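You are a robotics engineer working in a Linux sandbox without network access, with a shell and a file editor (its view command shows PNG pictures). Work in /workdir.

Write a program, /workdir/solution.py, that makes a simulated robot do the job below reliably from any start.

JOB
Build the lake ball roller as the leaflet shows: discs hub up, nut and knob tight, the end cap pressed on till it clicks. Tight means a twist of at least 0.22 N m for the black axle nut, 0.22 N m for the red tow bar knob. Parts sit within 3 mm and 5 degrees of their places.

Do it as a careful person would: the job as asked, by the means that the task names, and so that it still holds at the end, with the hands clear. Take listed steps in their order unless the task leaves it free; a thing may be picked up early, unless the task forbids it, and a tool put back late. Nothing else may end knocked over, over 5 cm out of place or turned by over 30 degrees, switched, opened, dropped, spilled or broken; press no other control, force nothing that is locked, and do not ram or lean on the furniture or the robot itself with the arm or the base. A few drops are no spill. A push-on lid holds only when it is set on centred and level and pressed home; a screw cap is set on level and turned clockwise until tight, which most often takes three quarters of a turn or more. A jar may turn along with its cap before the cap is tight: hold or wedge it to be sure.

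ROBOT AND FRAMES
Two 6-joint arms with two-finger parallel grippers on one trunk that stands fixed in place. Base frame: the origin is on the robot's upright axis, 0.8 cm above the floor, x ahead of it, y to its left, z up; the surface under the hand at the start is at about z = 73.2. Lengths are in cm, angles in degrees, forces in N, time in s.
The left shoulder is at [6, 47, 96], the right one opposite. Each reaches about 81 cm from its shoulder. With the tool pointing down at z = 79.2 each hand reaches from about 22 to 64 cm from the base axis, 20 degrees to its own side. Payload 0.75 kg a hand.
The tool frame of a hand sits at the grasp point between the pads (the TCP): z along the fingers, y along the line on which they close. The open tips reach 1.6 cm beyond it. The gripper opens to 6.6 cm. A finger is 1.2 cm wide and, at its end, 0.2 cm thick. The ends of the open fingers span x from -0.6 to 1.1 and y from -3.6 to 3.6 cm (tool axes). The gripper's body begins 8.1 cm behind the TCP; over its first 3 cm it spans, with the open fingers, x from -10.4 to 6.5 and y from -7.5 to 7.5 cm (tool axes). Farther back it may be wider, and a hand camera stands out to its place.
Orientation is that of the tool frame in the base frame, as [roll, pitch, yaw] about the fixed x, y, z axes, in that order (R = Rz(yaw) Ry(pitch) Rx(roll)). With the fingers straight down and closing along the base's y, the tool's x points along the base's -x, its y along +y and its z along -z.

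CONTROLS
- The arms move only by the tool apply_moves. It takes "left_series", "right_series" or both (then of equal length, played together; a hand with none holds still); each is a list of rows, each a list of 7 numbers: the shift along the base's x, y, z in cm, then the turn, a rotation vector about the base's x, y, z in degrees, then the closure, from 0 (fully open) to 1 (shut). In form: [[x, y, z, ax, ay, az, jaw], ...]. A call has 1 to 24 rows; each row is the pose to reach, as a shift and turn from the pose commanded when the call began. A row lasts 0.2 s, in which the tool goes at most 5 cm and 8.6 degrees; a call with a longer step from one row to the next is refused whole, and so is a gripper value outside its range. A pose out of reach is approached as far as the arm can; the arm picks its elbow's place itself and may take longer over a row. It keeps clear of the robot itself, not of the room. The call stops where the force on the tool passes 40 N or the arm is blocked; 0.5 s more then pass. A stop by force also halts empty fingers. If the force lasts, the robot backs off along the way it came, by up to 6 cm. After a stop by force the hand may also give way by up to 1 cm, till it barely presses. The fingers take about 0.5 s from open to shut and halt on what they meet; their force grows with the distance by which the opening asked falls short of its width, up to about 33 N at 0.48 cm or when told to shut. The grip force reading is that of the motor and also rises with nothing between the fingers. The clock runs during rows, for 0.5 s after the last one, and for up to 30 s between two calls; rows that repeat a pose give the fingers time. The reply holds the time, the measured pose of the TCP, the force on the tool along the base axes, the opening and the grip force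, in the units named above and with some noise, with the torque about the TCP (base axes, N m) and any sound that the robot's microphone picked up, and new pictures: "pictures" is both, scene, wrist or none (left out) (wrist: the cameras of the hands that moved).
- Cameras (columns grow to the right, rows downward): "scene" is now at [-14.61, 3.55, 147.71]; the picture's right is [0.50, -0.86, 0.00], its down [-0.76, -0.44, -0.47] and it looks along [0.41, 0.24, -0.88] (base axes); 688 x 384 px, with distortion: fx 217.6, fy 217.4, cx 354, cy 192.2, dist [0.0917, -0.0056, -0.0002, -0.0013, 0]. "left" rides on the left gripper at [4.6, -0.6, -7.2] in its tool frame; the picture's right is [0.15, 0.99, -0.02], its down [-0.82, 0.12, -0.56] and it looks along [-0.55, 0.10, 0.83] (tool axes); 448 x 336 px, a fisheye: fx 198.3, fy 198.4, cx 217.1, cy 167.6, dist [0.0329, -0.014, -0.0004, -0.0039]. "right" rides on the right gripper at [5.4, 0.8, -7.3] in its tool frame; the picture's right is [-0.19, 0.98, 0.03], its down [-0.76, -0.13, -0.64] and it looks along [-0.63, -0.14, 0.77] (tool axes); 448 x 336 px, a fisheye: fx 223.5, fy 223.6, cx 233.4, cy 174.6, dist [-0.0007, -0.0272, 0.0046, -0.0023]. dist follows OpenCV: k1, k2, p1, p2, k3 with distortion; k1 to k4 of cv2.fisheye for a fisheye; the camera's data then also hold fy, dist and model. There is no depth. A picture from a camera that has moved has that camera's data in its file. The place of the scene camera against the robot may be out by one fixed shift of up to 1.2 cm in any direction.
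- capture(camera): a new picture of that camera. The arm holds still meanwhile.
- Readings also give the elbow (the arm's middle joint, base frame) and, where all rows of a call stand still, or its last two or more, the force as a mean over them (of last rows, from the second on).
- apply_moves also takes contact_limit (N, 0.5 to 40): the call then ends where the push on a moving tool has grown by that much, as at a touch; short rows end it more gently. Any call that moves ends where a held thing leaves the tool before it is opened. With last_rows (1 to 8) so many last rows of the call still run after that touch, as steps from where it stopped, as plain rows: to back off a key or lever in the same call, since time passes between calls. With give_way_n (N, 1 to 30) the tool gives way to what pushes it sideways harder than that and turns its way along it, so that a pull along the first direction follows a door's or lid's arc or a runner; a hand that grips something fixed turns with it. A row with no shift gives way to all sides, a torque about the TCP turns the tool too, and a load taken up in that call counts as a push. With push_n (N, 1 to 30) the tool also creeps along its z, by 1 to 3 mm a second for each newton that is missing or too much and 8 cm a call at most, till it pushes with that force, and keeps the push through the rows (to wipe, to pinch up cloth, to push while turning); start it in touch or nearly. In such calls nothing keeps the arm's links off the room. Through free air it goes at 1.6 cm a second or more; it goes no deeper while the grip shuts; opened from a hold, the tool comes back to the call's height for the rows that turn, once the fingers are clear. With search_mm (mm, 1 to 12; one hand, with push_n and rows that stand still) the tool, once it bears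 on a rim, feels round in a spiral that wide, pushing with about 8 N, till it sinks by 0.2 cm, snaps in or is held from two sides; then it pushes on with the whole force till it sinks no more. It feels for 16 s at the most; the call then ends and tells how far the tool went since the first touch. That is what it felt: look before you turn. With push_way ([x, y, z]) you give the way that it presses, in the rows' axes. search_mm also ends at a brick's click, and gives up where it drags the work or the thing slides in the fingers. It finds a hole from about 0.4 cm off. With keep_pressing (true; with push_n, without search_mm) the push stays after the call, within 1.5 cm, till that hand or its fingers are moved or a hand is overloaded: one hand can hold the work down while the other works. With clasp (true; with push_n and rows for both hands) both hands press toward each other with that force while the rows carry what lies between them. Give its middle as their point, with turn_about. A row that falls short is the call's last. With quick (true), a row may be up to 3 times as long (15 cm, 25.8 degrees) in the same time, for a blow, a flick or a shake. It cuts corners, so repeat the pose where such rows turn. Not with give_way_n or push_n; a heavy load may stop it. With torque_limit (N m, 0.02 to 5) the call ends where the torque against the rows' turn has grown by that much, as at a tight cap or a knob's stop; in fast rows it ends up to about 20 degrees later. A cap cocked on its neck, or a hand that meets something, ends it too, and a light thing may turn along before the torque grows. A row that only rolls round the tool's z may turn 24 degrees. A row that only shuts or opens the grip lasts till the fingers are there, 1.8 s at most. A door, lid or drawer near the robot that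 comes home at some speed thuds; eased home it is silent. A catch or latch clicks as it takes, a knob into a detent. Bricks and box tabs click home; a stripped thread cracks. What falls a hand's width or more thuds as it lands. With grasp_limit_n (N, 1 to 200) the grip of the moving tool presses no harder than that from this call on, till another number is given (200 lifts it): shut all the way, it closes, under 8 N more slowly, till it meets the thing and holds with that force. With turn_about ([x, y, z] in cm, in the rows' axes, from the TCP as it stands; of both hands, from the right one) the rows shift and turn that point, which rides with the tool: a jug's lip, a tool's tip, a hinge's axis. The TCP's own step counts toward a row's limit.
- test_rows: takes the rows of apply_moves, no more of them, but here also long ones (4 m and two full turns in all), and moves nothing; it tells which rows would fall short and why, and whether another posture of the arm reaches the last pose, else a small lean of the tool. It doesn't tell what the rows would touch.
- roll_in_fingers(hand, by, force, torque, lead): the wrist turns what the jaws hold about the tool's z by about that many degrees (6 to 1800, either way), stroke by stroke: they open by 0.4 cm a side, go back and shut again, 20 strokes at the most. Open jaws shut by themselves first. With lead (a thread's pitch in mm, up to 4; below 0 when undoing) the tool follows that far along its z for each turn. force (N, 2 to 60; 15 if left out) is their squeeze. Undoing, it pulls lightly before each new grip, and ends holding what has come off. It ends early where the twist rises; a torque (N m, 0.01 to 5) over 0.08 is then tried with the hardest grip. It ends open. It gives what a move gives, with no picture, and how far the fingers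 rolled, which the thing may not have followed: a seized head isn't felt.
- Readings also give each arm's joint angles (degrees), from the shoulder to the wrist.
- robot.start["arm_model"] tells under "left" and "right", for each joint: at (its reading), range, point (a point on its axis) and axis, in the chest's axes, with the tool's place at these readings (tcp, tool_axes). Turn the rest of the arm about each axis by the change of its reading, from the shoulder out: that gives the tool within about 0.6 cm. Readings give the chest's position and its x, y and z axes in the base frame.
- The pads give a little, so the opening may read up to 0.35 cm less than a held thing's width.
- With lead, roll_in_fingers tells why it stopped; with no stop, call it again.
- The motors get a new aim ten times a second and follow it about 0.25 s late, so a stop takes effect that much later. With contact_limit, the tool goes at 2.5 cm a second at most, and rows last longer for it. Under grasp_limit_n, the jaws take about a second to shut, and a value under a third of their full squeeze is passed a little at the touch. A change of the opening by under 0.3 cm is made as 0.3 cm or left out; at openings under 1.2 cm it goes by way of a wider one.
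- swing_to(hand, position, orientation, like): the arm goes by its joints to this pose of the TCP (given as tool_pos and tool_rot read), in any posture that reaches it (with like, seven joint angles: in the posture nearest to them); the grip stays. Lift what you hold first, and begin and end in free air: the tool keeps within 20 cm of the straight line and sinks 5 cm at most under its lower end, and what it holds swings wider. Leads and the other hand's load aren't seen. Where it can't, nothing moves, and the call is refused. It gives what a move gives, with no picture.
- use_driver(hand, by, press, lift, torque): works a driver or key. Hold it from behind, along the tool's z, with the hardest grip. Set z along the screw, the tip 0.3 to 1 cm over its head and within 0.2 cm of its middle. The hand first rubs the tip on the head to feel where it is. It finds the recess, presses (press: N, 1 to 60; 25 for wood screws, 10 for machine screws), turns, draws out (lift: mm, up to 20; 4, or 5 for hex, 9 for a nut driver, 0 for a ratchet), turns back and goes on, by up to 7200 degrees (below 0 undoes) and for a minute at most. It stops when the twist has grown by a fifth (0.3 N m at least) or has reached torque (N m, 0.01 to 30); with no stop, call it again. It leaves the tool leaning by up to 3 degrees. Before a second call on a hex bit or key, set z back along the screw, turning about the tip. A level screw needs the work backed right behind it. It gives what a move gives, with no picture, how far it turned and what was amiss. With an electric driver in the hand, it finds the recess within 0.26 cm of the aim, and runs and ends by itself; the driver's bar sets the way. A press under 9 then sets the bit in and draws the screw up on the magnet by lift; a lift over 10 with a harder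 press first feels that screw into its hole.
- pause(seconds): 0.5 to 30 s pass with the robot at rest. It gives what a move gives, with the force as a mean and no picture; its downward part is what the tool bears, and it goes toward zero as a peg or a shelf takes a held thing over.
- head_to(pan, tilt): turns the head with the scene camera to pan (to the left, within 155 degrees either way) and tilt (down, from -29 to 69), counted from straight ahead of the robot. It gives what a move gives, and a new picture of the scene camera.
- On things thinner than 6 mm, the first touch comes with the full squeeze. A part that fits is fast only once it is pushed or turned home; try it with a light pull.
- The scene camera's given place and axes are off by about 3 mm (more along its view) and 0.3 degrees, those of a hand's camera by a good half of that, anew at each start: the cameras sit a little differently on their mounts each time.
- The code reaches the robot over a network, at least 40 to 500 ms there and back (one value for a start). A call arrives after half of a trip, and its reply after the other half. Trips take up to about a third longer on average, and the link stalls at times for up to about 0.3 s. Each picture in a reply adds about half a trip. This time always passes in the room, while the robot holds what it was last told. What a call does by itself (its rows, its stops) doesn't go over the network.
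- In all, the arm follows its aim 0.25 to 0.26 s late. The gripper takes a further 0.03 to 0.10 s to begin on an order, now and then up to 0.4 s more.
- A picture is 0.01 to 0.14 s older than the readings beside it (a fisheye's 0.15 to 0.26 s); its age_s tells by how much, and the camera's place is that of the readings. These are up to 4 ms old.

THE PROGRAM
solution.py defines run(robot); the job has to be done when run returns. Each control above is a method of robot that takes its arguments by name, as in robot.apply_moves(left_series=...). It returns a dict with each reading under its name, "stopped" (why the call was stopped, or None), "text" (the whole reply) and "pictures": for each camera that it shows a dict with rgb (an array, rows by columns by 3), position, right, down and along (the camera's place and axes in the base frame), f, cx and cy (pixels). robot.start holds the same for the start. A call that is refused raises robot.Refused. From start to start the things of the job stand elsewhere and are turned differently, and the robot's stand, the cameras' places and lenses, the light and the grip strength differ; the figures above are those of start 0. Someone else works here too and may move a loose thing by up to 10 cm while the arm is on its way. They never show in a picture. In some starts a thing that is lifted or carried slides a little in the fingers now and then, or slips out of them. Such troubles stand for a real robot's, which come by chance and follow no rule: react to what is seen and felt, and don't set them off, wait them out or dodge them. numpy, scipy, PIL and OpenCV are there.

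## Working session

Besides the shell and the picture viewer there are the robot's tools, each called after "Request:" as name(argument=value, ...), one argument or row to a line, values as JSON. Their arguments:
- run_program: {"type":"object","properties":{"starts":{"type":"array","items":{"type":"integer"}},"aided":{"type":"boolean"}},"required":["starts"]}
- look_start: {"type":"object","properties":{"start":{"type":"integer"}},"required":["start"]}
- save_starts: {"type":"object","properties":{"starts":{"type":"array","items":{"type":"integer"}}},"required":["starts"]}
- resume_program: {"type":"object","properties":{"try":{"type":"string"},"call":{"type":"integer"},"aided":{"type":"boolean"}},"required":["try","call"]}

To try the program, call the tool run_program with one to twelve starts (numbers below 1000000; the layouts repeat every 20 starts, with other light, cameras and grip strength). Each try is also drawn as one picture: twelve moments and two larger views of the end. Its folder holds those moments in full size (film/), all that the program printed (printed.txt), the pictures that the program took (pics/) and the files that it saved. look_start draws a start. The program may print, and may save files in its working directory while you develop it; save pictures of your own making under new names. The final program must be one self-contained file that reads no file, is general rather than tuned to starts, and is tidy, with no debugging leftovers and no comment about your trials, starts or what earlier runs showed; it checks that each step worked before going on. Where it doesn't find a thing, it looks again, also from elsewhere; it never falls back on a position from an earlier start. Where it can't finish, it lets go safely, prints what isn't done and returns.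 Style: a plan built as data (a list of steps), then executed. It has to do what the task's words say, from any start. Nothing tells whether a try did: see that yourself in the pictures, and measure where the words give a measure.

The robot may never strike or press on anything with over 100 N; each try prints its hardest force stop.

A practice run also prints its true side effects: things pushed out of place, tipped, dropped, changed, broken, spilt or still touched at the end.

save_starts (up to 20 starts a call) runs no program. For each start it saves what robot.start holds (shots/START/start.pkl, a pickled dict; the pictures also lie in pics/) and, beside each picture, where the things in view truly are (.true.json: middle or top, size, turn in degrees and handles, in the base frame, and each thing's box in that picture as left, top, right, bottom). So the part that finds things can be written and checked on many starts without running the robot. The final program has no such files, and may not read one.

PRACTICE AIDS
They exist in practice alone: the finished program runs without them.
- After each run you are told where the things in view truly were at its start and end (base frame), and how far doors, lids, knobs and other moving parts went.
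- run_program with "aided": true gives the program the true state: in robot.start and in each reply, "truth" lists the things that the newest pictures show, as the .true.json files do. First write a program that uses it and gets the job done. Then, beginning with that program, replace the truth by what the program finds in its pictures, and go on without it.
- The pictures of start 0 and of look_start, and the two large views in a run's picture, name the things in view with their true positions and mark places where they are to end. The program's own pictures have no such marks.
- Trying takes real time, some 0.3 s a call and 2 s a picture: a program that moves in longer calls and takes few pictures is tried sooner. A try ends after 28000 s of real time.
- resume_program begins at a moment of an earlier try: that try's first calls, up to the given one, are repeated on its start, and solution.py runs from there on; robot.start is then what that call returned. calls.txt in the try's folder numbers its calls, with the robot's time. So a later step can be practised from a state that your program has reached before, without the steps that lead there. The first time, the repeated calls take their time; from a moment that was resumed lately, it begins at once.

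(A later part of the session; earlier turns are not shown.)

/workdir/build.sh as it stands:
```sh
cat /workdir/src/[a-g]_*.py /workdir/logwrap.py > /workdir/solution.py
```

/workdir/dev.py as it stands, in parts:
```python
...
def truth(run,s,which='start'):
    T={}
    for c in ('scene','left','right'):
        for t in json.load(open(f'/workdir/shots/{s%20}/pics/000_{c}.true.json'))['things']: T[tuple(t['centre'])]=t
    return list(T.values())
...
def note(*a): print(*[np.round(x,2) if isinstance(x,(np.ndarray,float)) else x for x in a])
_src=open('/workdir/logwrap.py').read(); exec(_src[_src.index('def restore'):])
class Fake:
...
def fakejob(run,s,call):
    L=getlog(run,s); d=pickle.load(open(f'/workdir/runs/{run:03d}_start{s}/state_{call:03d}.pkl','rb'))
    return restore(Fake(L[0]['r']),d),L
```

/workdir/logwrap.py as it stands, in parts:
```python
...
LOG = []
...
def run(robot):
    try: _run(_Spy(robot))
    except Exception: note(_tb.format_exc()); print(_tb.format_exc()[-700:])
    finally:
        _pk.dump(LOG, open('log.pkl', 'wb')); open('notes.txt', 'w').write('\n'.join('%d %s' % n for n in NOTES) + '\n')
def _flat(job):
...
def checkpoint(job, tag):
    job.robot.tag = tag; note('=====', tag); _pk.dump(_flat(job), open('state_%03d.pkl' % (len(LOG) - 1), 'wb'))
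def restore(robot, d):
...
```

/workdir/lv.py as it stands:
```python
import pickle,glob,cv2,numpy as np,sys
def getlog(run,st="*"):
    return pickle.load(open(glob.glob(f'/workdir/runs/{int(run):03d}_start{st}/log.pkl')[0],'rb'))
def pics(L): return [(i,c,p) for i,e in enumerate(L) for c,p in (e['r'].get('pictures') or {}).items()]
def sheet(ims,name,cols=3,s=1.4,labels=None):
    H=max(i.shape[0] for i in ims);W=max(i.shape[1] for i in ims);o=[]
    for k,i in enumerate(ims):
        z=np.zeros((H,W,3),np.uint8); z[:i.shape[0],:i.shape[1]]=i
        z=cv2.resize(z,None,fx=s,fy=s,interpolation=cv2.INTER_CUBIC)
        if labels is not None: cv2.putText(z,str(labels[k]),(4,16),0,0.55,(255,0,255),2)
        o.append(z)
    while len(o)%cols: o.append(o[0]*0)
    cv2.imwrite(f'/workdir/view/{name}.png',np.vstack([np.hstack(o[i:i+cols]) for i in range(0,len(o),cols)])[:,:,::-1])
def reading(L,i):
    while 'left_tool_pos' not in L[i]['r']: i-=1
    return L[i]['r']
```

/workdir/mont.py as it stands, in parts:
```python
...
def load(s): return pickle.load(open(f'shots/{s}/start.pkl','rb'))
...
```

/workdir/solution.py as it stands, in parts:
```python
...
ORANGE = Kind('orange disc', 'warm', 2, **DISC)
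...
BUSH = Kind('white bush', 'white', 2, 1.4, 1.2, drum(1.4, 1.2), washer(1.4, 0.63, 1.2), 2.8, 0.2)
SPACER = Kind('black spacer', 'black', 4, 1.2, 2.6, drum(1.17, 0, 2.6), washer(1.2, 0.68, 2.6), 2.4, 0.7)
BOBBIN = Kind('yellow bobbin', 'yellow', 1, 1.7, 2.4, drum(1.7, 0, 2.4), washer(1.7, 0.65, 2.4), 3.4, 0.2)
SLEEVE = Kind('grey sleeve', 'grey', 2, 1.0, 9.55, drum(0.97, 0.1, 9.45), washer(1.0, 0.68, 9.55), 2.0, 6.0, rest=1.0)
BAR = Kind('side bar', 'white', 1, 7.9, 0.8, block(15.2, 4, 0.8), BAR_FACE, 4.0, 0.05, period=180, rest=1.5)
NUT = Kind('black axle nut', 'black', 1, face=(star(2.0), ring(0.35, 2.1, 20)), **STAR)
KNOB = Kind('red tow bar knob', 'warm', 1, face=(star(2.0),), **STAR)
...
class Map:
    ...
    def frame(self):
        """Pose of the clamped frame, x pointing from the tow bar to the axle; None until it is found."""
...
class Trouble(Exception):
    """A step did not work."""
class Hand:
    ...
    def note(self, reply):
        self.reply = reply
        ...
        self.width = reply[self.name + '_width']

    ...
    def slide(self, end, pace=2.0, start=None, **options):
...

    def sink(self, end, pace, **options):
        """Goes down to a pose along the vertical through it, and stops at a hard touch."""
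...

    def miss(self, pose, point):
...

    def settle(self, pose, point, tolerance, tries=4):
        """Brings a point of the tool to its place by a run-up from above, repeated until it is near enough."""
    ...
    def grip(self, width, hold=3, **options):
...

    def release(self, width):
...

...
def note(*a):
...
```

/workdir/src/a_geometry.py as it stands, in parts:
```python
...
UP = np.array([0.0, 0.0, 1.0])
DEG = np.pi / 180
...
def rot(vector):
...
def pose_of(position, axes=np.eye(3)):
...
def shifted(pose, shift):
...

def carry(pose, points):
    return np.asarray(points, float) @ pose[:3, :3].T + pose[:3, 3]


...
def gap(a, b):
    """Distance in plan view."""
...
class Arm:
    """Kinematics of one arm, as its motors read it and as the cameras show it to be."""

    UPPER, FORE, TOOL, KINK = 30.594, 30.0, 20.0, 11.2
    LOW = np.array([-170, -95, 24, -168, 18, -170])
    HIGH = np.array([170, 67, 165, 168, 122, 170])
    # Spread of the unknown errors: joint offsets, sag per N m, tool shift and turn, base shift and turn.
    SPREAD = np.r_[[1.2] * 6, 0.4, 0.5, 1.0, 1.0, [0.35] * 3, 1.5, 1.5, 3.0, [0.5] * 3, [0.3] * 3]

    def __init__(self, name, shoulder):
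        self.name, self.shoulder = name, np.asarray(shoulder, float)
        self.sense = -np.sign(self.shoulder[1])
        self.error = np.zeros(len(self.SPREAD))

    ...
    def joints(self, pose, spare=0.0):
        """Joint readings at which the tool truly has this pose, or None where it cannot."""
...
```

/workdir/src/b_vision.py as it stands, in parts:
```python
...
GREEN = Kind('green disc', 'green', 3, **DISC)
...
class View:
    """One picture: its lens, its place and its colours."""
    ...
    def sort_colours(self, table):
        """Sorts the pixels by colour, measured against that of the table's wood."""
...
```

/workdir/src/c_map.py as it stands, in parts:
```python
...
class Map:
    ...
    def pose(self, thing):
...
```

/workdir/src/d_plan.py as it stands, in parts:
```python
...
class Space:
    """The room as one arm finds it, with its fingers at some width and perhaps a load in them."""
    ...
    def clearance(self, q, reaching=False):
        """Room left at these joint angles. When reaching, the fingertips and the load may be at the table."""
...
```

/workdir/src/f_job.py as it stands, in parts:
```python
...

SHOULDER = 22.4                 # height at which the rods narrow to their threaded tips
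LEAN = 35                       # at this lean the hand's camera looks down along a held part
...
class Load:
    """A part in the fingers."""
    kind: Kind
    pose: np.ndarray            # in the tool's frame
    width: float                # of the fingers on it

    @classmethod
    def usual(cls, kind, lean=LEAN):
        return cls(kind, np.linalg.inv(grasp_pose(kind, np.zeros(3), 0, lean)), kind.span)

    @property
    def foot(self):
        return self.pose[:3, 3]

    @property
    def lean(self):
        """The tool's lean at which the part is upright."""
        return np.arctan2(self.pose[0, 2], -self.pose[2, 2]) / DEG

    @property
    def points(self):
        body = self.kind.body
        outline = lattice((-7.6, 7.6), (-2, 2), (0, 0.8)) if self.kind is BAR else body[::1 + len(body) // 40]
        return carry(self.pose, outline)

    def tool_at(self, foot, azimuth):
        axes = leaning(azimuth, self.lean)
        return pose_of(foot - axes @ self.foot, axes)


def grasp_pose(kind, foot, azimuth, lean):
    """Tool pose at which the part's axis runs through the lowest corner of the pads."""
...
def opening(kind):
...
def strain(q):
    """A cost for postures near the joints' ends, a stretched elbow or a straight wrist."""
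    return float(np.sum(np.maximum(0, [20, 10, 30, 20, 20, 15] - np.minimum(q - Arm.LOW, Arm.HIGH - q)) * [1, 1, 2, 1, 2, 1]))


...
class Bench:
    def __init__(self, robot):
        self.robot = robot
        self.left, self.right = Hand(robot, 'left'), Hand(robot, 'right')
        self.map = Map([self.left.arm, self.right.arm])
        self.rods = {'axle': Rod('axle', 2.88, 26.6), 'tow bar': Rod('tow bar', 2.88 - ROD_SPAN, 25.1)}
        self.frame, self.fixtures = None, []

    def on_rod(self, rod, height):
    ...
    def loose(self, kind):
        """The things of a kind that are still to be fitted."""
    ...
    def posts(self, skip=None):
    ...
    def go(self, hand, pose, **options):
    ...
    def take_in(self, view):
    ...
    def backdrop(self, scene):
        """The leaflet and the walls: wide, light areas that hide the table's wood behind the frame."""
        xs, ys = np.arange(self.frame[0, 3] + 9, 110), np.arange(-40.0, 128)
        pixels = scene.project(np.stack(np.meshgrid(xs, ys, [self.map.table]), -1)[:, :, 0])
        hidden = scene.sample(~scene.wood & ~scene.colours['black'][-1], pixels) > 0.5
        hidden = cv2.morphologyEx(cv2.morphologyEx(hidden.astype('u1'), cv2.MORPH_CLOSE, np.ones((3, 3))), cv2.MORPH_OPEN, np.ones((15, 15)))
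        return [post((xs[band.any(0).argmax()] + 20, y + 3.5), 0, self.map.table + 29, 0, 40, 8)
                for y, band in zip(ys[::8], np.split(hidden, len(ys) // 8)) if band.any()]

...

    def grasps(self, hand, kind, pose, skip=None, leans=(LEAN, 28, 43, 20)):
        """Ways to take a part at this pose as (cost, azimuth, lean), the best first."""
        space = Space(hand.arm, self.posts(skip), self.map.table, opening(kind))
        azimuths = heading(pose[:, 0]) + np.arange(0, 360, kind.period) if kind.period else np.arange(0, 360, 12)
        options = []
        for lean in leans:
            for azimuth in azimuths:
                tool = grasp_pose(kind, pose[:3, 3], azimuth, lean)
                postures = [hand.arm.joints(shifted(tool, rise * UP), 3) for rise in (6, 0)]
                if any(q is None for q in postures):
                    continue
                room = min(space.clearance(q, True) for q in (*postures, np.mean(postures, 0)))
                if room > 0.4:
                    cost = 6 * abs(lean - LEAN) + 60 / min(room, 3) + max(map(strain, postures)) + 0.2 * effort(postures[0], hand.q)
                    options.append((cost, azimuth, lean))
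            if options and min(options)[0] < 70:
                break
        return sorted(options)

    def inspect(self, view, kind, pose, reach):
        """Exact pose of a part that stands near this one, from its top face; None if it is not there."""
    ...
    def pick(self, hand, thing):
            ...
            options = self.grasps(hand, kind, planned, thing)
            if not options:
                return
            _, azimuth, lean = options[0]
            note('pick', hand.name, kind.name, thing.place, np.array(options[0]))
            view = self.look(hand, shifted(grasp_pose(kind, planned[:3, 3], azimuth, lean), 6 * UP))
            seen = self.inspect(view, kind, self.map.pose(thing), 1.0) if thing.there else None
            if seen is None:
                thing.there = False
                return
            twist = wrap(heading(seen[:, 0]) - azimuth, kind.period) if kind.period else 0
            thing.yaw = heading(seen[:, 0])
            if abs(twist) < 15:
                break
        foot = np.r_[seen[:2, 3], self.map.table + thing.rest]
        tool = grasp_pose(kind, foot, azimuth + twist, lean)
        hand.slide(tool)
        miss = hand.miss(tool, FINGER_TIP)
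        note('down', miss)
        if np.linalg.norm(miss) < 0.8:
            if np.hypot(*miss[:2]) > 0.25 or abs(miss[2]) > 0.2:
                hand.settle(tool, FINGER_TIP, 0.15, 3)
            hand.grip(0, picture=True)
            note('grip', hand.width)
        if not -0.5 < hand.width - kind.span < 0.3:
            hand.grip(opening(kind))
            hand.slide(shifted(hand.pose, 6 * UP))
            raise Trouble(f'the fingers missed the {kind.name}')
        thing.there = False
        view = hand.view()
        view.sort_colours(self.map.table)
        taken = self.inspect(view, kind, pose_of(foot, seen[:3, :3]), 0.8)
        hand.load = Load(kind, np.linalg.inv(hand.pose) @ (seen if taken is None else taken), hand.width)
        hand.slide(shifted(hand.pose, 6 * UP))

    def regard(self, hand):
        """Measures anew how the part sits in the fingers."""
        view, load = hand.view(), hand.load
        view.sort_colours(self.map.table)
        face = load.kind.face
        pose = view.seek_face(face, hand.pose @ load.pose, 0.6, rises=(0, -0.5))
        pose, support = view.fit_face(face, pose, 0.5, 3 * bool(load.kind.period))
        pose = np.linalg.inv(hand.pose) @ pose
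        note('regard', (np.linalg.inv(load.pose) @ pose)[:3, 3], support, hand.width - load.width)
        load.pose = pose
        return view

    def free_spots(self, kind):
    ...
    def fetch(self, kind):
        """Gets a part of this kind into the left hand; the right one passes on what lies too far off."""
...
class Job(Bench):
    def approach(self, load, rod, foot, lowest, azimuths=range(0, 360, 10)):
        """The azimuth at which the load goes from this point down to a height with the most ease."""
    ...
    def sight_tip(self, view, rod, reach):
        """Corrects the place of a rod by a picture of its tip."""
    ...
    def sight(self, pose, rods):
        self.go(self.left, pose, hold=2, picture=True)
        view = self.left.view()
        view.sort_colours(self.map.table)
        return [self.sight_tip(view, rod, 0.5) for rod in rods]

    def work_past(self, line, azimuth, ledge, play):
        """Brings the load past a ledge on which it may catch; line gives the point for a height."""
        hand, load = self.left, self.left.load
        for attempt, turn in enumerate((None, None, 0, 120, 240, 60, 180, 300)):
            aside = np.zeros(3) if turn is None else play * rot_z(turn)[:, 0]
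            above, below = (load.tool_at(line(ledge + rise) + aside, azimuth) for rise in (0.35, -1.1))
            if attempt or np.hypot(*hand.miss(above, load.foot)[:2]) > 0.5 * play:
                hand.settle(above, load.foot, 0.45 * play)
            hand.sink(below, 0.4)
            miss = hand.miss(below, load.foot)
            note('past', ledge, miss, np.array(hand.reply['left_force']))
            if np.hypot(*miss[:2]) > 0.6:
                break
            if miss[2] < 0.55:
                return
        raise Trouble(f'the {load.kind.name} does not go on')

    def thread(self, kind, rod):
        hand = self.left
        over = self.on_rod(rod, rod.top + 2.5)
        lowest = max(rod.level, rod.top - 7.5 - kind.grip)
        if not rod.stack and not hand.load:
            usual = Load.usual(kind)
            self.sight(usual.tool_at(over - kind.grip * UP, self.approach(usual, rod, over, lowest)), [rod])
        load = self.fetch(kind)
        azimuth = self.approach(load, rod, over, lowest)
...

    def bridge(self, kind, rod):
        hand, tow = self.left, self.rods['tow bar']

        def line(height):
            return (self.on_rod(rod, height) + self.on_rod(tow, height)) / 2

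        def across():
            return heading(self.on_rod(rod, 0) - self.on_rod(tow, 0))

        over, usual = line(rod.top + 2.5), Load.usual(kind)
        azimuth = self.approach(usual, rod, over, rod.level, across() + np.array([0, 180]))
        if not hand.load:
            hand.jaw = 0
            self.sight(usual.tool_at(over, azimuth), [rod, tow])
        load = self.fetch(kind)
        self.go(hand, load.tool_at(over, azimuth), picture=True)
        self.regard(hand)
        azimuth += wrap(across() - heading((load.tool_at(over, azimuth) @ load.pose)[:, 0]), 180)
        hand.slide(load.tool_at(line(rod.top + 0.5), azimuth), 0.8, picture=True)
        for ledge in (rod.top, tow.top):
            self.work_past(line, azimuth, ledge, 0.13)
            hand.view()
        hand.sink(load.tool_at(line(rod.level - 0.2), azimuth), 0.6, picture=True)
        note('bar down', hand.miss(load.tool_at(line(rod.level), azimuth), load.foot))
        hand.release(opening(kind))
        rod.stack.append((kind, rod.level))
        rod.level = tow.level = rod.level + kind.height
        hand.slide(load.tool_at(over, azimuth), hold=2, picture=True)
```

```bash
cd /workdir && grep -v '^ ' runs/012_start0/notes.txt | grep -v settle | cut -c1-110 | tail -75; echo; grep -v '^ ' runs/012_start12/notes.txt | tail -8 | cut -c1-150
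```

```text
148 ===== green disc
148 pick left green disc [67.77 65.81] [56.17 48.   35.  ]
150 inspect green disc [67.77 65.83 73.04] 1.00
151 down [-0.06  0.01 -0.02]
152 grip 2.98
152 inspect green disc [67.68 66.02 73.14] 0.97
153 approach [23.51 10.    2.55]
155 regard [-0.    0.02  0.05] 0.99 -0.04
157 past 26.60 [ 0.   -0.1  -0.11] [0.1 0.6 3.4]
158 regard [ 0.01 -0.01  0.02] 0.86 -0.04
158 tip axle [-0.05 -0.03  0.  ] 0.94
163 past 22.40 [ 0.07  0.04 -0.06] [ 1.5 -0.7  3.4]
166 tip axle [0.04 0.03 0.  ] 0.92
167 ===== black spacer
169 pick right black spacer [ 32.07 -23.75] [ 45.9 120.   35. ]
170 inspect black spacer [ 32.06 -23.77  72.99] 0.97
171 down [0.17 0.1  0.08]
172 grip 2.28
172 inspect black spacer [ 32.33 -23.64  73.01] 0.95
174 regard [-0.01  0.   -0.04] 0.96 0.00
175 put [29.   -5.   73.03] [28.87 -4.93 72.99] [0.22 0.28 0.  ]
179 pick left black spacer [28.87 -4.93] [ 56.06 240.    35.  ]
181 inspect black spacer [28.84 -4.91 72.98] 0.89
182 down [-0.04 -0.04  0.15]
183 grip 2.11
183 inspect black spacer [29.06 -4.97 72.99] 0.93
184 approach [22.11 10.    2.71]
187 regard [-0.01  0.03 -0.02] 0.99 0.00
189 past 26.60 [-0.01  0.19  0.02] [ 1.  -0.4  3.7]
190 regard [ 0.   -0.01 -0.07] 0.85 0.00
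190 tip axle [-0.04 -0.    0.  ] 0.78
194 past 22.40 [-0.06  0.04 -0.08] [ 1.1 -1.8  2.4]
197 tip axle [0.04 0.08 0.  ] 0.78
198 ===== orange disc
198 pick left orange disc [60.01 49.57] [ 49.57 312.    35.  ]
201 inspect orange disc [59.98 49.57 73.04] 1.00
202 down [0.13 0.15 0.14]
203 grip 3.06
203 inspect orange disc [60.36 49.86 73.1 ] 0.97
204 approach [21.22 10.    2.83]
207 regard [-0.02  0.    0.01] 0.96 0.00
210 past 26.60 [-0.01 -0.08 -0.05] [ 0.2 -0.4  3.9]
211 regard [-0.    0.04  0.01] 0.91 0.00
211 tip axle [-0.07 -0.1   0.  ] 0.83
214 past 22.40 [-0.01  0.02 -0.01] [ 1.2 -0.7  4.3]
217 tip axle [0.03 0.04 0.  ] 0.94
218 ===== white bush
218 pick left white bush [41.13 -8.29] [164.06 336.    35.  ]
220 inspect white bush [41.12 -8.3  73.04] 1.00
221 down [ 0.06 -0.1   0.1 ]
222 grip 2.62
222 inspect white bush [41.17 -8.11 73.06] 1.00
223 approach [85.52 10.    0.7 ]
224 regard [-0.06  0.01  0.04] 1.00 -0.01
226 past 26.60 [-0.14 -0.01 -0.03] [ 0.6 -0.8  3.6]
227 regard [ 0.03  0.04 -0.01] 0.94 -0.01
227 tip axle [-0.03  0.01 -0.  ] 1.00
229 past 22.40 [-0.02 -0.04  0.13] [0.3 0.  4.2]
232 tip axle [ 0.11 -0.01  0.  ] 0.78
233 ===== grey sleeve
233 approach [57.98 20.    1.11]
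234 tip tow bar [-0.02  0.16  0.  ] 0.83
234 pick left grey sleeve [48.12 -2.03] [ 37.21 276.    35.  ]
237 inspect grey sleeve [48.13 -2.05 73.98] 1.00
238 down [ 0.01 -0.18  0.22]
242 grip 1.88
242 inspect grey sleeve [48.27 -2.04 74.05] 0.99
243 approach [49.3  20.    1.32]
246 regard [-0.02 -0.03  0.02] 0.93 0.00
252 past 25.10 [ 0.09  0.16 -0.07] [ 1.6 -0.8  2.9]
253 regard [ 0.01  0.03 -0.06] 0.96 0.00
256 past 22.40 [0.62 0.21 1.21] [ 5.2 -3.7 16.7]
256 Traceback (most recent call last):
<run_path>.Trouble: the grey sleeve does not go on


120 ===== black spacer
123 pick right black spacer [ 48.45 -19.94] [48.12 96.   35.  ]
125 inspect black spacer [ 48.49 -19.94  73.08] 0.81
126 down [ 0.06  0.04 -0.04]
127 grip 0.00
129 Traceback (most recent call last):
<run_path>.Trouble: the fingers missed the black spacer
```

```bash
cd /workdir
python3 - <<'E'
p='/workdir/logwrap.py'; s=open(p).read()
s=s.replace("_pk.dump(LOG, open('log.pkl', 'wb')); open(","[_pk.dump(LOG[i:i + 120], open('log%02d.pkl' % (i // 120), 'wb')) for i in range(0, len(LOG), 120)]; open(")
open(p,'w').write(s)
p='/workdir/lv.py'; s=open(p).read()
s=s.replace("""    return pickle.load(open(glob.glob(f'/workdir/runs/{int(run):03d}_start{st}/log.pkl')[0],'rb'))""","""    d=glob.glob(f'/workdir/runs/{int(run):03d}_start{st}')[0]
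    return [e for f in sorted(glob.glob(d+'/log*.pkl')) for e in pickle.load(open(f,'rb'))]""")
open(p,'w').write(s)
E
cat > t1.py <<'E'
from dev import *
ims=[]
for s in (4,7):
    c=max(int(f[-7:-4]) for f in glob.glob(f'runs/012_start{s}/state_*'))
    job,L=fakejob(12,s,c)
    F=np.array(job.fixtures); print([(int(f[0]-20),int(f[1])) for f in F[:-3]])
    i,c,p=[x for x in pics(L) if x[1]=='scene' and x[0]>0][0]
    v=View(p); v.sort_colours(job.map.table); im=p['rgb'].copy(); im[v.wood]//=2; ims.append(im[:336,100:548])
L=getlog(12,12)
ims+=[p['rgb'] for i,c,p in pics(L) if i>=125]
sheet(ims,'a',cols=4,s=0.9)
E
rm -f view/a.png; OMP_NUM_THREADS=1 python3 t1.py
```

```text
[(99, -36), (99, -28), (100, -20), (101, -12), (102, -4), (102, 3), (82, 19), (82, 27), (82, 35), (82, 43), (83, 51), (83, 59), (85, 67), (68, 83), (68, 91), (68, 99), (68, 107), (68, 115), (68, 123)]
[(56, -36), (56, -28), (89, -20), (90, -12), (90, -4), (91, 3), (91, 11), (92, 19), (92, 27), (93, 35), (93, 43), (69, 51), (69, 59), (69, 67), (70, 75), (70, 83), (72, 91), (56, 99), (56, 107), (56, 115), (56, 123)]
```

View /workdir/view/a.png

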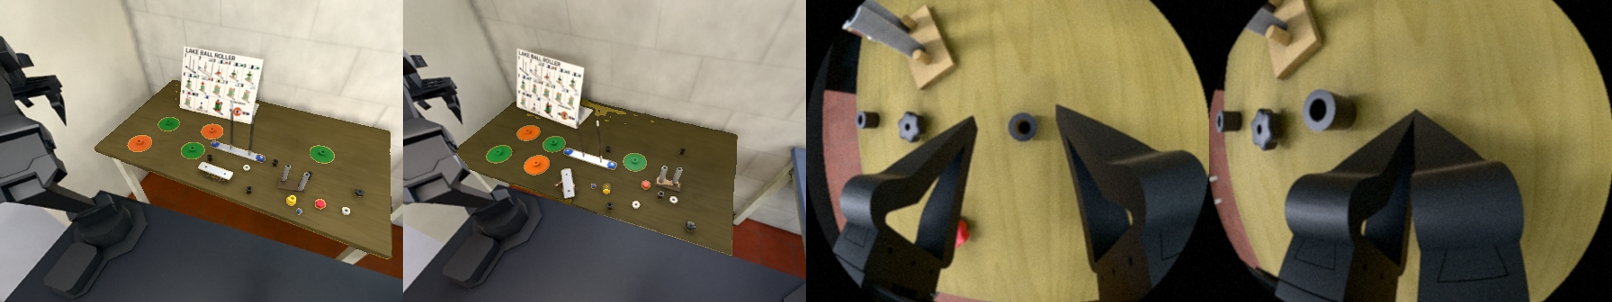

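```bash
cd /workdir && cat > t1.py <<'E'
from dev import *
s=4
c=max(int(f[-7:-4]) for f in glob.glob(f'runs/012_start{s}/state_*'))
job,L=fakejob(12,s,c)
th=job.loose(GREEN)[0]; print(th.place, job.right.arm.error)
h=job.right
sp=Space(h.arm,job.posts(th),job.map.table,opening(GREEN))
for lean in (35,39,43,46):
  for az in (12,24,36):
    tool=grasp_pose(GREEN,job.map.pose(th)[:3,3],az,lean)
    q=h.arm.joints(tool,-30)
    print(lean,az,q,q is not None and round(sp.clearance(q,True),2))
import json
D=[]
for s in range(20):
    for t in truth(0,s):
        d=min(gap(t['centre'],(6,47)),gap(t['centre'],(6,-47)))
        if d>66: D.append((round(d,1),s,t['name'],t['centre']))
print(*sorted(D)[::-1],sep='\n')
E
OMP_NUM_THREADS=1 python3 t1.py
```

```text
[ 70.61 -16.94] [ 0.28 -0.14  0.15  0.02  0.51 -0.14  0.01  0.06  0.2   0.   -0.13  0.12 -0.03  0.2  -0.17 -0.89  0.05  0.12 -0.14 -0.04 -0.08  0.02]
35 12 [  27.36   71.96   31.61  -13.44   42.34 -156.11] 1.83
35 24 [  24.95   70.04   35.53   -1.38   38.51 -176.86] 1.83
35 36 [ 22.51  71.05  33.47  11.27  40.77 161.7 ] 1.83
39 12 [  27.68   68.23   41.06  -18.49   33.31 -150.92] 1.7
39 24 [  24.97   66.71   44.19   -1.93   29.19 -176.29] 1.7
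39 36 [ 22.24  67.55  42.46  15.7   31.77 157.18] 1.7
43 12 [  27.99   66.     47.7   -25.92   25.92 -143.41] 1.02
43 24 [  25.     64.63   50.57   -2.85   20.91 -175.34] 1.02
43 36 [ 21.97  65.41  48.94  22.49  24.19 150.35] 1.02
46 12 [  28.23   64.9    51.67  -34.13   21.23 -135.15] 0.18
46 24 [  25.02   63.59   54.45   -4.11   15.09 -174.07] 0.18
46 36 [ 21.78  64.35  52.84  30.4   19.24 142.43] 0.18
(72.2, 13, 'black spacer', [62.3, -1.8, 75.7])
(72.0, 7, 'black spacer', [65.7, -6.8, 75.9])
(71.6, 5, 'white bush', [63.1, 3.8, 74.0])
(71.4, 4, 'green disc', [71.0, -17.4, 75.1])
(70.2, 19, 'black spacer', [66.3, 11.1, 74.9])
(70.1, 5, 'orange disc', [68.9, -16.0, 74.2])
(69.2, 18, 'green disc', [63.6, 8.6, 74.4])
(68.5, 2, 'black spacer', [56.2, -0.4, 75.4])
(68.2, 4, 'black spacer', [57.6, 2.4, 75.6])
(68.1, 10, 'black spacer', [66.5, -15.8, 75.3])
(67.9, 0, 'black spacer', [60.9, -7.1, 74.5])
(67.5, 17, 'black spacer', [60.0, 6.5, 75.3])
(67.5, 14, 'orange disc', [54.7, -0.3, 75.8])
(67.4, 3, 'green disc', [66.9, 18.2, 75.5])
(67.3, 6, 'black spacer', [59.0, -5.5, 76.0])
(66.7, 11, 'black spacer', [56.8, 3.8, 75.0])
(66.1, 15, 'grey sleeve', [53.2, 0.7, 80.0])
```

```bash
cd /workdir && python3 - <<'E'
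p='/workdir/src/a_geometry.py'; s=open(p).read()
s=s.replace("[-170, -95, 24, -168, 18, -170]","[-170, -95, 26, -168, 14, -170]").replace("[170, 67, 165, 168, 122, 170]","[170, 69, 165, 168, 122, 170]")
open(p,'w').write(s)
p='/workdir/src/f_job.py'; s=open(p).read()
s=s.replace("SHOULDER = 22.4 ","SHOULDER = 22.45")
s=s.replace("leans=(LEAN, 28, 43, 20)","leans=(LEAN, 28, 40, 43.5, 20)")
s=s.replace("rise * UP), 3) for rise in (6, 0)]","rise * UP)) for rise in (6, 0)]")
s=s.replace("[20, 10, 30, 20, 20, 15]","[20, 12, 28, 20, 24, 15]")
s=s.replace("np.arange(-40.0, 128)","self.frame[1, 3] + np.arange(-16, 104)")
s=s.replace('''        if not -0.5 < hand.width - kind.span < 0.3:
            hand.grip(opening(kind))
            hand.slide(shifted(hand.pose, 6 * UP))
            raise Trouble(f'the fingers missed the {kind.name}')
        thing.there = False
        view = hand.view()
        view.sort_colours(self.map.table)
        taken = self.inspect(view, kind, pose_of(foot, seen[:3, :3]), 0.8)
        hand.load = Load(kind, np.linalg.inv(hand.pose) @ (seen if taken is None else taken), hand.width)
        hand.slide(shifted(hand.pose, 6 * UP))
''','''        thing.there = False
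        taken = self.inspect(self.view(hand), kind, pose_of(foot, seen[:3, :3]), 0.9)
        if taken is None or not -0.5 < hand.width - kind.span < 0.3:
            hand.grip(opening(kind))
            hand.slide(shifted(hand.pose, 6 * UP), hold=2, picture=True)
            self.take_in(hand.view())
            return
        hand.load = Load.between_pads(kind, np.linalg.inv(hand.pose) @ taken, hand.width)
        hand.slide(shifted(hand.pose, 6 * UP))

    def view(self, hand):
        view = hand.view()
        view.sort_colours(self.map.table)
        return view
''')
s=s.replace('''    @property
    def foot(self):''','''    @classmethod
    def between_pads(cls, kind, pose, width):
        """The pads set a part's axis square to the line on which they close."""
        return cls(kind, turned(pose, np.cross(pose[:3, 2], pose[:3, 2] * [1, 0, 1]) / DEG, carry(pose, kind.height * UP)), width)

    @property
    def foot(self):''')
s=s.replace('''        view, load = hand.view(), hand.load
        view.sort_colours(self.map.table)
''','''        view, load = self.view(hand), hand.load
''')
s=s.replace('''        load.pose = pose
        return view
''','''        if load.kind is SLEEVE:
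            ahead = np.cross([0, 1, 0], load.pose[:3, 2])
            shift, lever = (pose - load.pose)[:3, 3] @ ahead, SLEEVE.height - SLEEVE.grip - 0.6
            pose = turned(pose, [0, np.arctan(shift / lever) / DEG * (abs(shift) > 0.06), 0], carry(pose, SLEEVE.height * UP))
        load.pose = pose
        return view
''')
s=s.replace('''        view = self.left.view()
        view.sort_colours(self.map.table)
        return [''','''        view = self.view(self.left)
        return [''')
s=s.replace('''        view = hand.view()
        view.sort_colours(self.map.table)
        self.sight_tip(view, rod, 0.3)''','''        self.sight_tip(self.view(hand), rod, 0.3)''')
s=s.replace('''for rise in (0.35, -1.1))''','''for rise in (0.35, -0.7))''')
s=s.replace('''            if np.hypot(*miss[:2]) > 0.6:
                break
            if miss[2] < 0.55:
                return
''','''            if miss[2] < 0.35:
                return
            hand.slide(above, 0.5, learn=False, picture=True)
            self.regard(hand)
''')
open(p,'w').write(s)
p='/workdir/src/a_geometry.py'; s=open(p).read()
s=s.replace('''def carry(pose''','''def turned(pose, vector, about):
    turn = rot(vector)
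    return pose_of(about - turn @ about, turn) @ pose


def carry(pose''')
open(p,'w').write(s)
E
cat > src/g_plan.py <<'E'

    def carry_out(self, plan):
        for action, *arguments in plan[self.done:]:
            checkpoint(self, f'{action.__name__} {arguments and arguments[0].name}')
            action(self, *arguments)
            self.done += 1
        checkpoint(self, 'end')


# ---------------------------------------------------------------------------------------------
# The leaflet's steps
# ---------------------------------------------------------------------------------------------

PLAN = [
    (Job.survey,),
    *[(Job.thread, kind, 'axle') for kind in (BUSH, ORANGE, SPACER, GREEN, SPACER, GREEN, SPACER, GREEN, SPACER, ORANGE, BUSH)],
    *[(Job.thread, kind, 'tow bar') for kind in (SLEEVE, BOBBIN, SLEEVE)],
    (Job.bridge, BAR, 'axle'),
]


def run(robot):
    Job(robot).carry_out(PLAN)
E
sed -i 's/self.frame, self.fixtures = None, \[\]/self.frame, self.fixtures, self.done = None, [], 0/; s/^    def thread(self, kind, rod):/&\n        rod = self.rods[rod]/; s/^    def bridge(self, kind, rod):/&\n        rod = self.rods[rod]/' src/f_job.py
cat > mkres.py <<'E'
# usage: mkres.py RUN START CALL [done] [extra.py]  -> solution.py that resumes from that checkpoint
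import sys,base64,glob,zlib
run,st,call=map(int,sys.argv[1:4]); done=sys.argv[4] if len(sys.argv)>4 else '-'
src=''.join(open(f).read() for f in sorted(glob.glob('/workdir/src/[a-g]_*.py')))
b=base64.b64encode(zlib.compress(open(f'/workdir/runs/{run:03d}_start{st}/state_{call:03d}.pkl','rb').read())).decode()
src+=f'''
def after(job): job.carry_out(PLAN)
{open(sys.argv[5]).read() if len(sys.argv)>5 else ''}
def run(robot):
    import base64, zlib
    job = restore(robot, _pk.loads(zlib.decompress(base64.b64decode('{b}'))))
    {'pass' if done=='-' else 'job.done = '+done}
    after(job)
'''
open('/workdir/solution.py','w').write(src+open('/workdir/logwrap.py').read())
E
python3 mkres.py 12 0 233 12; python3 -c "import solution"; sed -n 231,236p runs/012_start0/calls.txt
```

```text
231 694.7 s apply_moves
232 697.5 s apply_moves
233 700.8 s apply_moves
234 704.5 s apply_moves
235 710.7 s apply_moves
236 716.2 s apply_moves
```

Request:
resume_program(
  try="012_start0",
  call=233,
  aided=true,
)

```text
start 0: the program ran to its end; ended at 959 s after 93 calls; force stops 0; side effects: none; picture: runs/013_start0/film.png
truly, at the start (base frame, cm): white bush middle [32.1, 7.5, 73.8], turned -108.0 degrees; orange disc middle [60.6, 11.9, 74.0], turned -178.0 degrees; black spacer middle [46.5, 15.7, 74.5], turned 45.0 degrees; green disc middle [42.6, 46.4, 74.0], turned 113.0 degrees; black spacer middle [32.2, -23.7, 74.5], turned -16.0 degrees; green disc middle [67.6, 66.0, 74.0], turned -74.0 degrees; black spacer middle [47.9, 28.0, 74.5], turned -131.0 degrees; green disc middle [47.9, 66.4, 74.0], turned 120.0 degrees; black spacer middle [60.9, -7.1, 74.5], turned 88.0 degrees; orange disc middle [59.9, 49.7, 74.0], turned -176.0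 degrees; white bush middle [41.2, -8.2, 73.8], turned -14.0 degrees; grey sleeve middle [48.2, -1.9, 79.0], turned -124.0 degrees; yellow rope bobbin middle [40.3, -13.4, 74.4], turned -43.0 degrees; grey sleeve middle [47.2, -7.4, 79.0], turned 139.0 degrees; side bar middle [38.9, 19.6, 75.2], turned -66.0 degrees; black axle nut middle [32.1, 2.7, 74.2], turned 33.0 degrees
truly, at the end (base frame, cm): orange disc middle [54.5, 29.6, 76.0], turned 180.0 degrees; green disc middle [54.6, 29.6, 80.3], turned 52.0 degrees; green disc middle [54.5, 29.7, 89.0], turned -107.0 degrees; black spacer middle [54.5, 29.5, 82.5], turned -134.0 degrees; green disc middle [54.5, 29.5, 84.6], turned 47.0 degrees; orange disc middle [54.5, 29.6, 93.3], turned -117.0 degrees; grey sleeve middle [53.4, 20.6, 78.8], turned -15.0 degrees; yellow rope bobbin middle [53.4, 20.5, 84.7], turned 28.0 degrees; grey sleeve middle [53.5, 20.5, 90.7], turned 168.0 degrees; side bar middle [53.9, 25.1, 96.1], turned 84.0 degrees; black axle nut middle [32.1, 2.7, 74.2], turned 33.0 degrees; red tow bar knob middle [45.9, 4.2, 74.2], turned 57.0 degrees; blue end cap middle [28.0, 2.4, 74.0], turned -4.0 degrees; bar rest middle [37.6, 22.1, 74.0], turned -107.0 degrees; peg block middle [48.4, -5.1, 74.8], turned -86.0 degrees
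```

```bash
cd /workdir && grep -v '^ ' runs/013_start0/notes.txt | cut -c1-90 | sed 's/\] \[.*//' | grep -v 'settle [12]' | tail -100 | paste - - | column -t -s$'\t' | cut -c1-170; cat > t1.py <<'E'
from dev import *
L=getlog(13,0)
P=[(i,p['rgb']) for i,c,p in pics(L)]
print([i for i,_ in P])
E
OMP_NUM_THREADS=1 python3 t1.py
```

```text
bash: column: command not found
Traceback (most recent call last):
  File "/workdir/t1.py", line 1, in <module>
    from dev import *
  File "/workdir/dev.py", line 2, in <module>
    for f in sorted(glob.glob('/workdir/src/[a-g]_*.py')): exec(compile(open(f).read(),f,'exec'))
                                                                ~~~~~~~^^^^^^^^^^^^^^^^^^^^^^^^^
  File "/workdir/src/g_plan.py", line 2
    def carry_out(self, plan):
IndentationError: unexpected indent
```

```bash
cd /workdir && python3 - <<'E'
s=open('/workdir/src/g_plan.py').read(); a=s.index('\n\n# -----')
open('/workdir/src/f_job.py','a').write(s[:a]); open('/workdir/src/g_plan.py','w').write(s[a:])
E
grep -v '^ ' runs/013_start0/notes.txt | cut -c1-90 | sed '/settle/s/\] \[.*//' | grep -v 'settle [12]' | tail -100 | paste - - | tr -s ' '; OMP_NUM_THREADS=1 python3 t1.py
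```

```text
0 ===== thread grey sleeve	0 approach [57.98 20. 1.11]
1 tip tow bar [-0. 0.12 -0. ] 0.97	1 pick left grey sleeve [48.12 -2.03] [ 37.19 276. 35. ]
4 inspect grey sleeve [48.15 -2.05 73.99] 0.96	5 down [ 0.07 -0.02 -0.06]
6 grip 1.88	6 inspect grey sleeve [48.48 -2.09 74.03] 0.97
7 approach [48.86 20. 1.33]	10 regard [-0.02 0.04 0. ] 0.96 0.00
12 past 25.10 [-0. 0.13 -0.01] [10.3 -8.7 3.3]	13 regard [ 0.01 -0.01 0.01] 0.97 0.00
14 settle 0 [-0.12 0.01 -0.05	16 past 22.45 [0.04 0.05 0.11] [1.1 0.7 3.5]
19 tip tow bar [ 0.02 0.02 -0. ] 0.92	20 ===== thread yellow bobbin
20 pick left yellow bobbin [ 40.27 -13.55] [ 99.4 324. 35. ]	21 inspect yellow bobbin [ 40.26 -13.54 73.02] 1.00
22 down [-0.04 -0.27 0.14]	23 settle 0 [ 0. 0.22 -0.01
26 grip 3.17	26 inspect yellow bobbin [ 40.3 -13.59 73.05] 0.97
27 approach [72.71 40. 0.97]	29 regard [ 0. -0.01 -0.04] 0.91 0.00
31 settle 0 [-0.07 -0.06 -0.1 	32 past 25.10 [-0.01 0.02 0.05] [ 0.5 -1.2 3.6]
33 regard [0.01 0.03 0.01] 0.91 -0.02	34 settle 0 [-0.14 -0.04 -0.14
36 past 22.45 [0.05 0.03 0.08] [ 1.7 -1.6 4.3]	39 tip tow bar [-0.18 -0.01 0. ] 0.56
40 ===== thread grey sleeve	40 pick left grey sleeve [47.14 -7.46] [ 34.03 324. 35. ]
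41 inspect grey sleeve [47.1 -7.52 74.02] 0.99	42 down [-0.05 0.17 -0.33]
43 settle 0 [-0.02 0.23 -0.21	45 grip 1.88
45 inspect grey sleeve [47.27 -7.3 74.07] 0.99	46 approach [43.91 10. 1.43]
48 regard [0. 0.07 0.04] 0.94 0.00	50 past 25.10 [-0.09 0.02 -0.15] [ 1.4 -2.5 3.7]
51 regard [-0.04 -0.01 -0.05] 0.99 0.00	52 settle 0 [-0.09 -0. 0.12
55 settle 3 [-0.06 -0.09 -0.06	56 past 22.45 [ 0.64 -0.03 0.81] [ 6.8 -6.7 15.6]
57 regard [-0.05 0. 0.03] 0.97 -0.04	58 settle 0 [ 0.01 0. -0.12
59 past 22.45 [0.56 0.01 0.84] [ 7.2 -6.2 14.5]	60 regard [ 0.04 0.01 -0.02] 0.96 -0.07
61 settle 0 [-0.18 -0.03 -0. 	63 past 22.45 [ 0.49 -0.08 0.8 ] [ 3.6 -5.6 13.5]
64 regard [-0.05 -0.03 0.04] 0.95 -0.11	65 settle 0 [-0.07 -0.01 0.01
68 settle 3 [ 0.02 -0. 0. 	69 past 22.45 [-0.11 0.02 -0.09] [ 1.3 -1.2 3.5]
72 tip tow bar [ 0.02 -0.01 0. ] 0.94	73 ===== bridge side bar
73 approach [ 47.85 263.14 2.56]	75 tip axle [-0.13 0.09 0. ] 0.94
75 tip tow bar [-0.07 0.21 -0. ] 0.81	75 pick left side bar [38.92 19.55] [ 98.66 113.91 35. ]
77 inspect side bar [38.95 19.53 74.53] 1.00	78 down [ 0.15 -0.19 -0.02]
79 grip 3.93	79 inspect side bar [38.81 19.49 74.55] 1.00
82 regard [-0. 0.01 -0.01] 0.95 0.00	84 settle 0 [ 0.01 0.08 -0.08
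86 past 26.60 [0.06 0.04 0.05] [-2.5 0.4 0.8]	88 settle 0 [-0.03 0.02 -0.05
89 past 25.10 [ 0.06 0.03 -0.15] [-2.6 -0.3 0.2]	91 bar down [0.04 0.05 0.42]
93 ===== end	
[0, 1, 4, 6, 10, 13, 19, 20, 21, 26, 29, 33, 39, 40, 41, 45, 48, 51, 57, 60, 64, 72, 73, 75, 77, 79, 82, 83, 87, 90, 91, 93]
```

```bash
cd /workdir && cat > t1.py <<'E'
from dev import *
L=getlog(13,0)
P={i:p['rgb'] for i,c,p in pics(L)}
k=[41,45,48,51,72,73,75,83]
sheet([P[i] for i in k],'a',cols=4,s=0.9,labels=k)
E
rm -f view/a.png; OMP_NUM_THREADS=1 python3 t1.py
```

```text
(no output)
```

View /workdir/view/a.png

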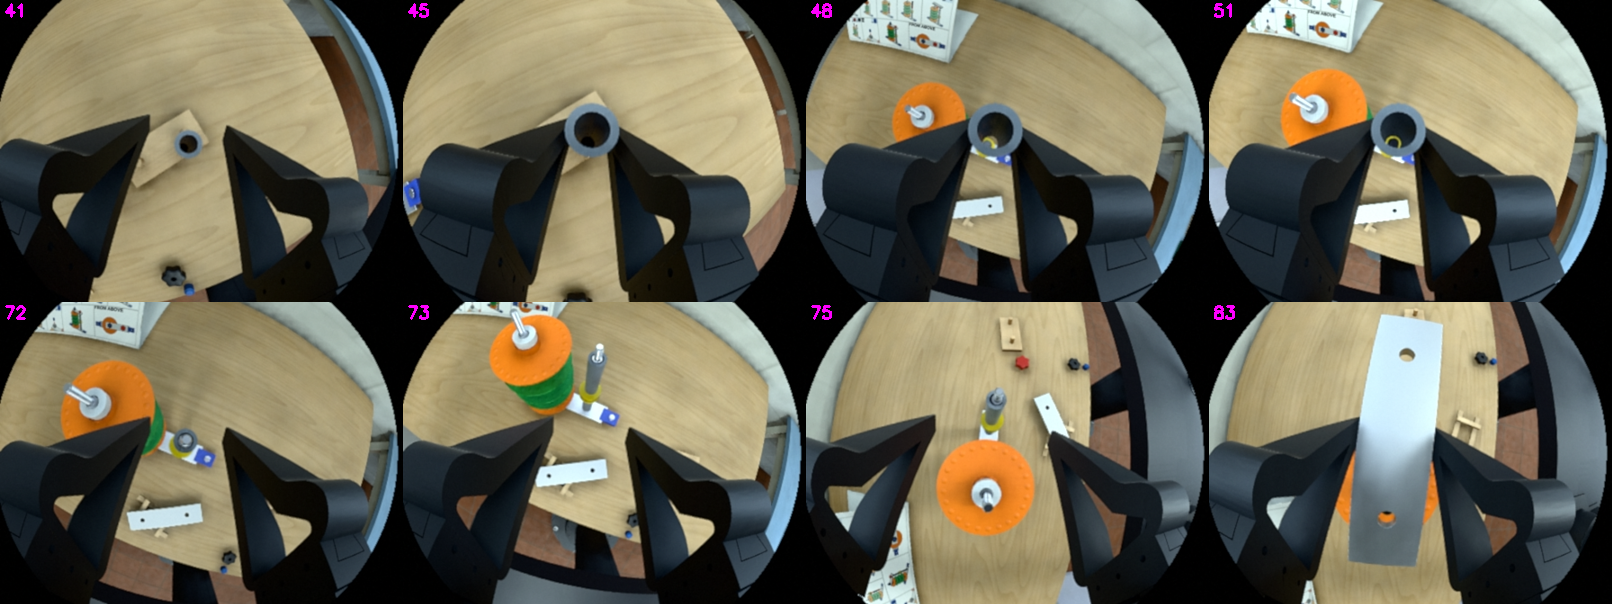

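```bash
cd /workdir && tail -2 runs/013_start0/calls.txt; head -2 runs/013_start0/calls.txt
cat > exp.py <<'E'
def tr(hand, name):
    t = [t for t in hand.reply.get('truth', []) if name in t['name']]
    return t and (t[0]['centre'], t[0]['yaw'], t[0]['tilt'], {k: v for k, v in t[0].items() if k not in ('name', 'centre', 'yaw', 'tilt', 'size', 'foot_top_z')})
def extra(hand): return [l for l in hand.reply['text'].split('\n') if not l.startswith(('left_', 'right_', 'chest', 'head', 'time', 'left joints'))]
def after(job):
    hand = job.left
    for r in job.rods.values(): r.level = 23.3
    for kind, rod, name in ((KNOB, job.rods['tow bar'], 'knob'), (NUT, job.rods['axle'], 'nut')):
        load = job.fetch(kind)
        over = job.on_rod(rod, rod.top + 2.5)
        az = job.approach(load, rod, over, rod.level)
        job.go(hand, load.tool_at(over, az), picture=True)
        job.regard(hand)
        above = load.tool_at(job.on_rod(rod, rod.top + 0.35), az)
        hand.slide(above, 0.8)
        hand.settle(above, load.foot, 0.05, 5)
        for h in np.arange(rod.top - 0.2, 22.9, -0.4):
            p = load.tool_at(job.on_rod(rod, h), az)
            hand.sink(p, 0.4, picture=True)
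            m = hand.miss(p, load.foot)
            note('sink', h, m, np.array(hand.reply['left_force']), tr(hand, name), extra(hand))
            if m[2] > 0.4: break
        hand.release(opening(kind))
        hand.slide(load.tool_at(over, az), hold=2, picture=True)
        note('left', tr(hand, name), extra(hand))
        checkpoint(job, name)
E
sed -i 's/SHOULDER = 22.45/SHOULDER = 22.5 /' src/f_job.py; python3 mkres.py 13 0 93 - exp.py; python3 -c "import solution"
```

```text
325 956.4 s apply_moves
326 958.9 s apply_moves
1 0.9 s swing_to
2 1.8 s swing_to
```

Request:
resume_program(
  try="013_start0",
  call=326,
  aided=true,
)

```text
start 0: the program ran to its end; ended at 1088 s after 45 calls; force stops 0; side effects: none; picture: runs/014_start0/film.png
truly, at the start (base frame, cm): white bush middle [32.1, 7.5, 73.8], turned -108.0 degrees; orange disc middle [60.6, 11.9, 74.0], turned -178.0 degrees; black spacer middle [46.5, 15.7, 74.5], turned 45.0 degrees; green disc middle [42.6, 46.4, 74.0], turned 113.0 degrees; black spacer middle [32.2, -23.7, 74.5], turned -16.0 degrees; green disc middle [67.6, 66.0, 74.0], turned -74.0 degrees; black spacer middle [47.9, 28.0, 74.5], turned -131.0 degrees; green disc middle [47.9, 66.4, 74.0], turned 120.0 degrees; black spacer middle [60.9, -7.1, 74.5], turned 88.0 degrees; orange disc middle [59.9, 49.7, 74.0], turned -176.0 degrees; white bush middle [41.2, -8.2, 73.8], turned -14.0 degrees; grey sleeve middle [48.2, -1.9, 79.0], turned -124.0 degrees; yellow rope bobbin middle [40.3, -13.4, 74.4], turned -43.0 degrees; grey sleeve middle [47.2, -7.4, 79.0], turned 139.0 degrees; side bar middle [38.9, 19.6, 75.2], turned -66.0 degrees; black axle nut middle [32.1, 2.7, 74.2], turned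 33.0 degrees
truly, at the end (base frame, cm): orange disc middle [54.5, 29.6, 76.0], turned 180.0 degrees; green disc middle [54.6, 29.6, 80.3], turned 52.0 degrees; green disc middle [54.5, 29.7, 89.0], turned -107.0 degrees; black spacer middle [54.5, 29.5, 82.5], turned -134.0 degrees; green disc middle [54.5, 29.5, 84.6], turned 47.0 degrees; orange disc middle [54.5, 29.6, 93.3], turned -117.0 degrees; grey sleeve middle [53.4, 20.6, 78.8], turned -16.0 degrees; yellow rope bobbin middle [53.4, 20.5, 84.7], turned 10.0 degrees; grey sleeve middle [53.5, 20.4, 90.7], turned 167.0 degrees; side bar middle [53.9, 25.1, 96.1], turned 84.0 degrees; black axle nut middle [32.1, 2.7, 74.2], turned 33.0 degrees; red tow bar knob middle [26.3, -4.6, 74.2], turned 150.0 degrees; blue end cap middle [28.0, 2.4, 74.0], turned -4.0 degrees
Traceback (most recent call last):
  File "solution.py", line 1483, in run
    try: _run(_Spy(robot))
         ~~~~^^^^^^^^^^^^^
  File "solution.py", line 1464, in run
    after(job)
    ~~~~~^^^^^
  File "solution.py", line 1441, in after
    load = job.fetch(kind)
  File "solution.py", line 1292, in fetch
    raise Trouble(f'no {kind.name} is found')
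<run_path>.Trouble: no red tow bar knob is found
```

```bash
cd /workdir && cat > nt.sh <<'E'
# nt.sh RUN_DIR [grep pattern]: compact notes
grep -v '^ ' /workdir/runs/$1/notes.txt | sed '/settle/s/\] \[.*//' | grep -v 'settle [12]' | grep -E "${2:-.}" | tr -s ' ' | cut -c1-${3:-130}
E
sh nt.sh 014_start0 'pick|insp|grip|put|STOP'; cat > t1.py <<'E'
from dev import *
L=getlog(14,0)
P={i:p['rgb'][60:220,120:330] for i,c,p in pics(L) if c!='scene'}
k=list(P)[1:9]
sheet([P[i] for i in k],'a',cols=4,s=1.8,labels=k)
E
rm -f view/a.png; OMP_NUM_THREADS=1 python3 t1.py
```

```text
0 pick left red tow bar knob [45.95 4.09] [ 73.45 267.39 35. ]
2 inspect red tow bar knob [45.91 4.12 73.01] 1.00
4 grip 3.42
4 inspect red tow bar knob [46.27 4.1 72.94] 0.92
6 pick left red tow bar knob [46.29 4.01] [ 84.95 267.02 28. ]
7 inspect red tow bar knob [46.29 4.05 73.01] 0.96
9 grip 3.44
9 inspect red tow bar knob [46.6 4.04 72.95] 0.94
11 pick left red tow bar knob [46.66 3.98] [113.86 266.09 28. ]
12 inspect red tow bar knob [46.66 3.99 73.02] 0.96
16 grip 3.44
16 inspect red tow bar knob [46.93 4.01 72.94] 0.94
18 pick left red tow bar knob [46.96 3.97] [119.92 267.03 28. ]
19 inspect red tow bar knob [46.94 4. 73.02] 0.97
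21 grip 3.42
21 inspect red tow bar knob [47.39 3.88 72.97] 0.96
25 pick right red tow bar knob [47.37 3.85] [181.91 86.78 28. ]
27 inspect red tow bar knob [47.4 3.88 73.02] 1.00
30 grip 3.42
30 inspect red tow bar knob [47.47 4.01 72.96] 0.96
34 pick right red tow bar knob [47.5 4.01] [179.12 87.64 28. ]
36 inspect red tow bar knob [47.45 4.05 73.03] 1.00
38 grip 3.39
38 inspect red tow bar knob [47.49 4.12 72.99] 0.97
41 put [26. -5. 73.03] [26.28 -4.71 72.99] [ 0.44 -0.45 0. ]
```

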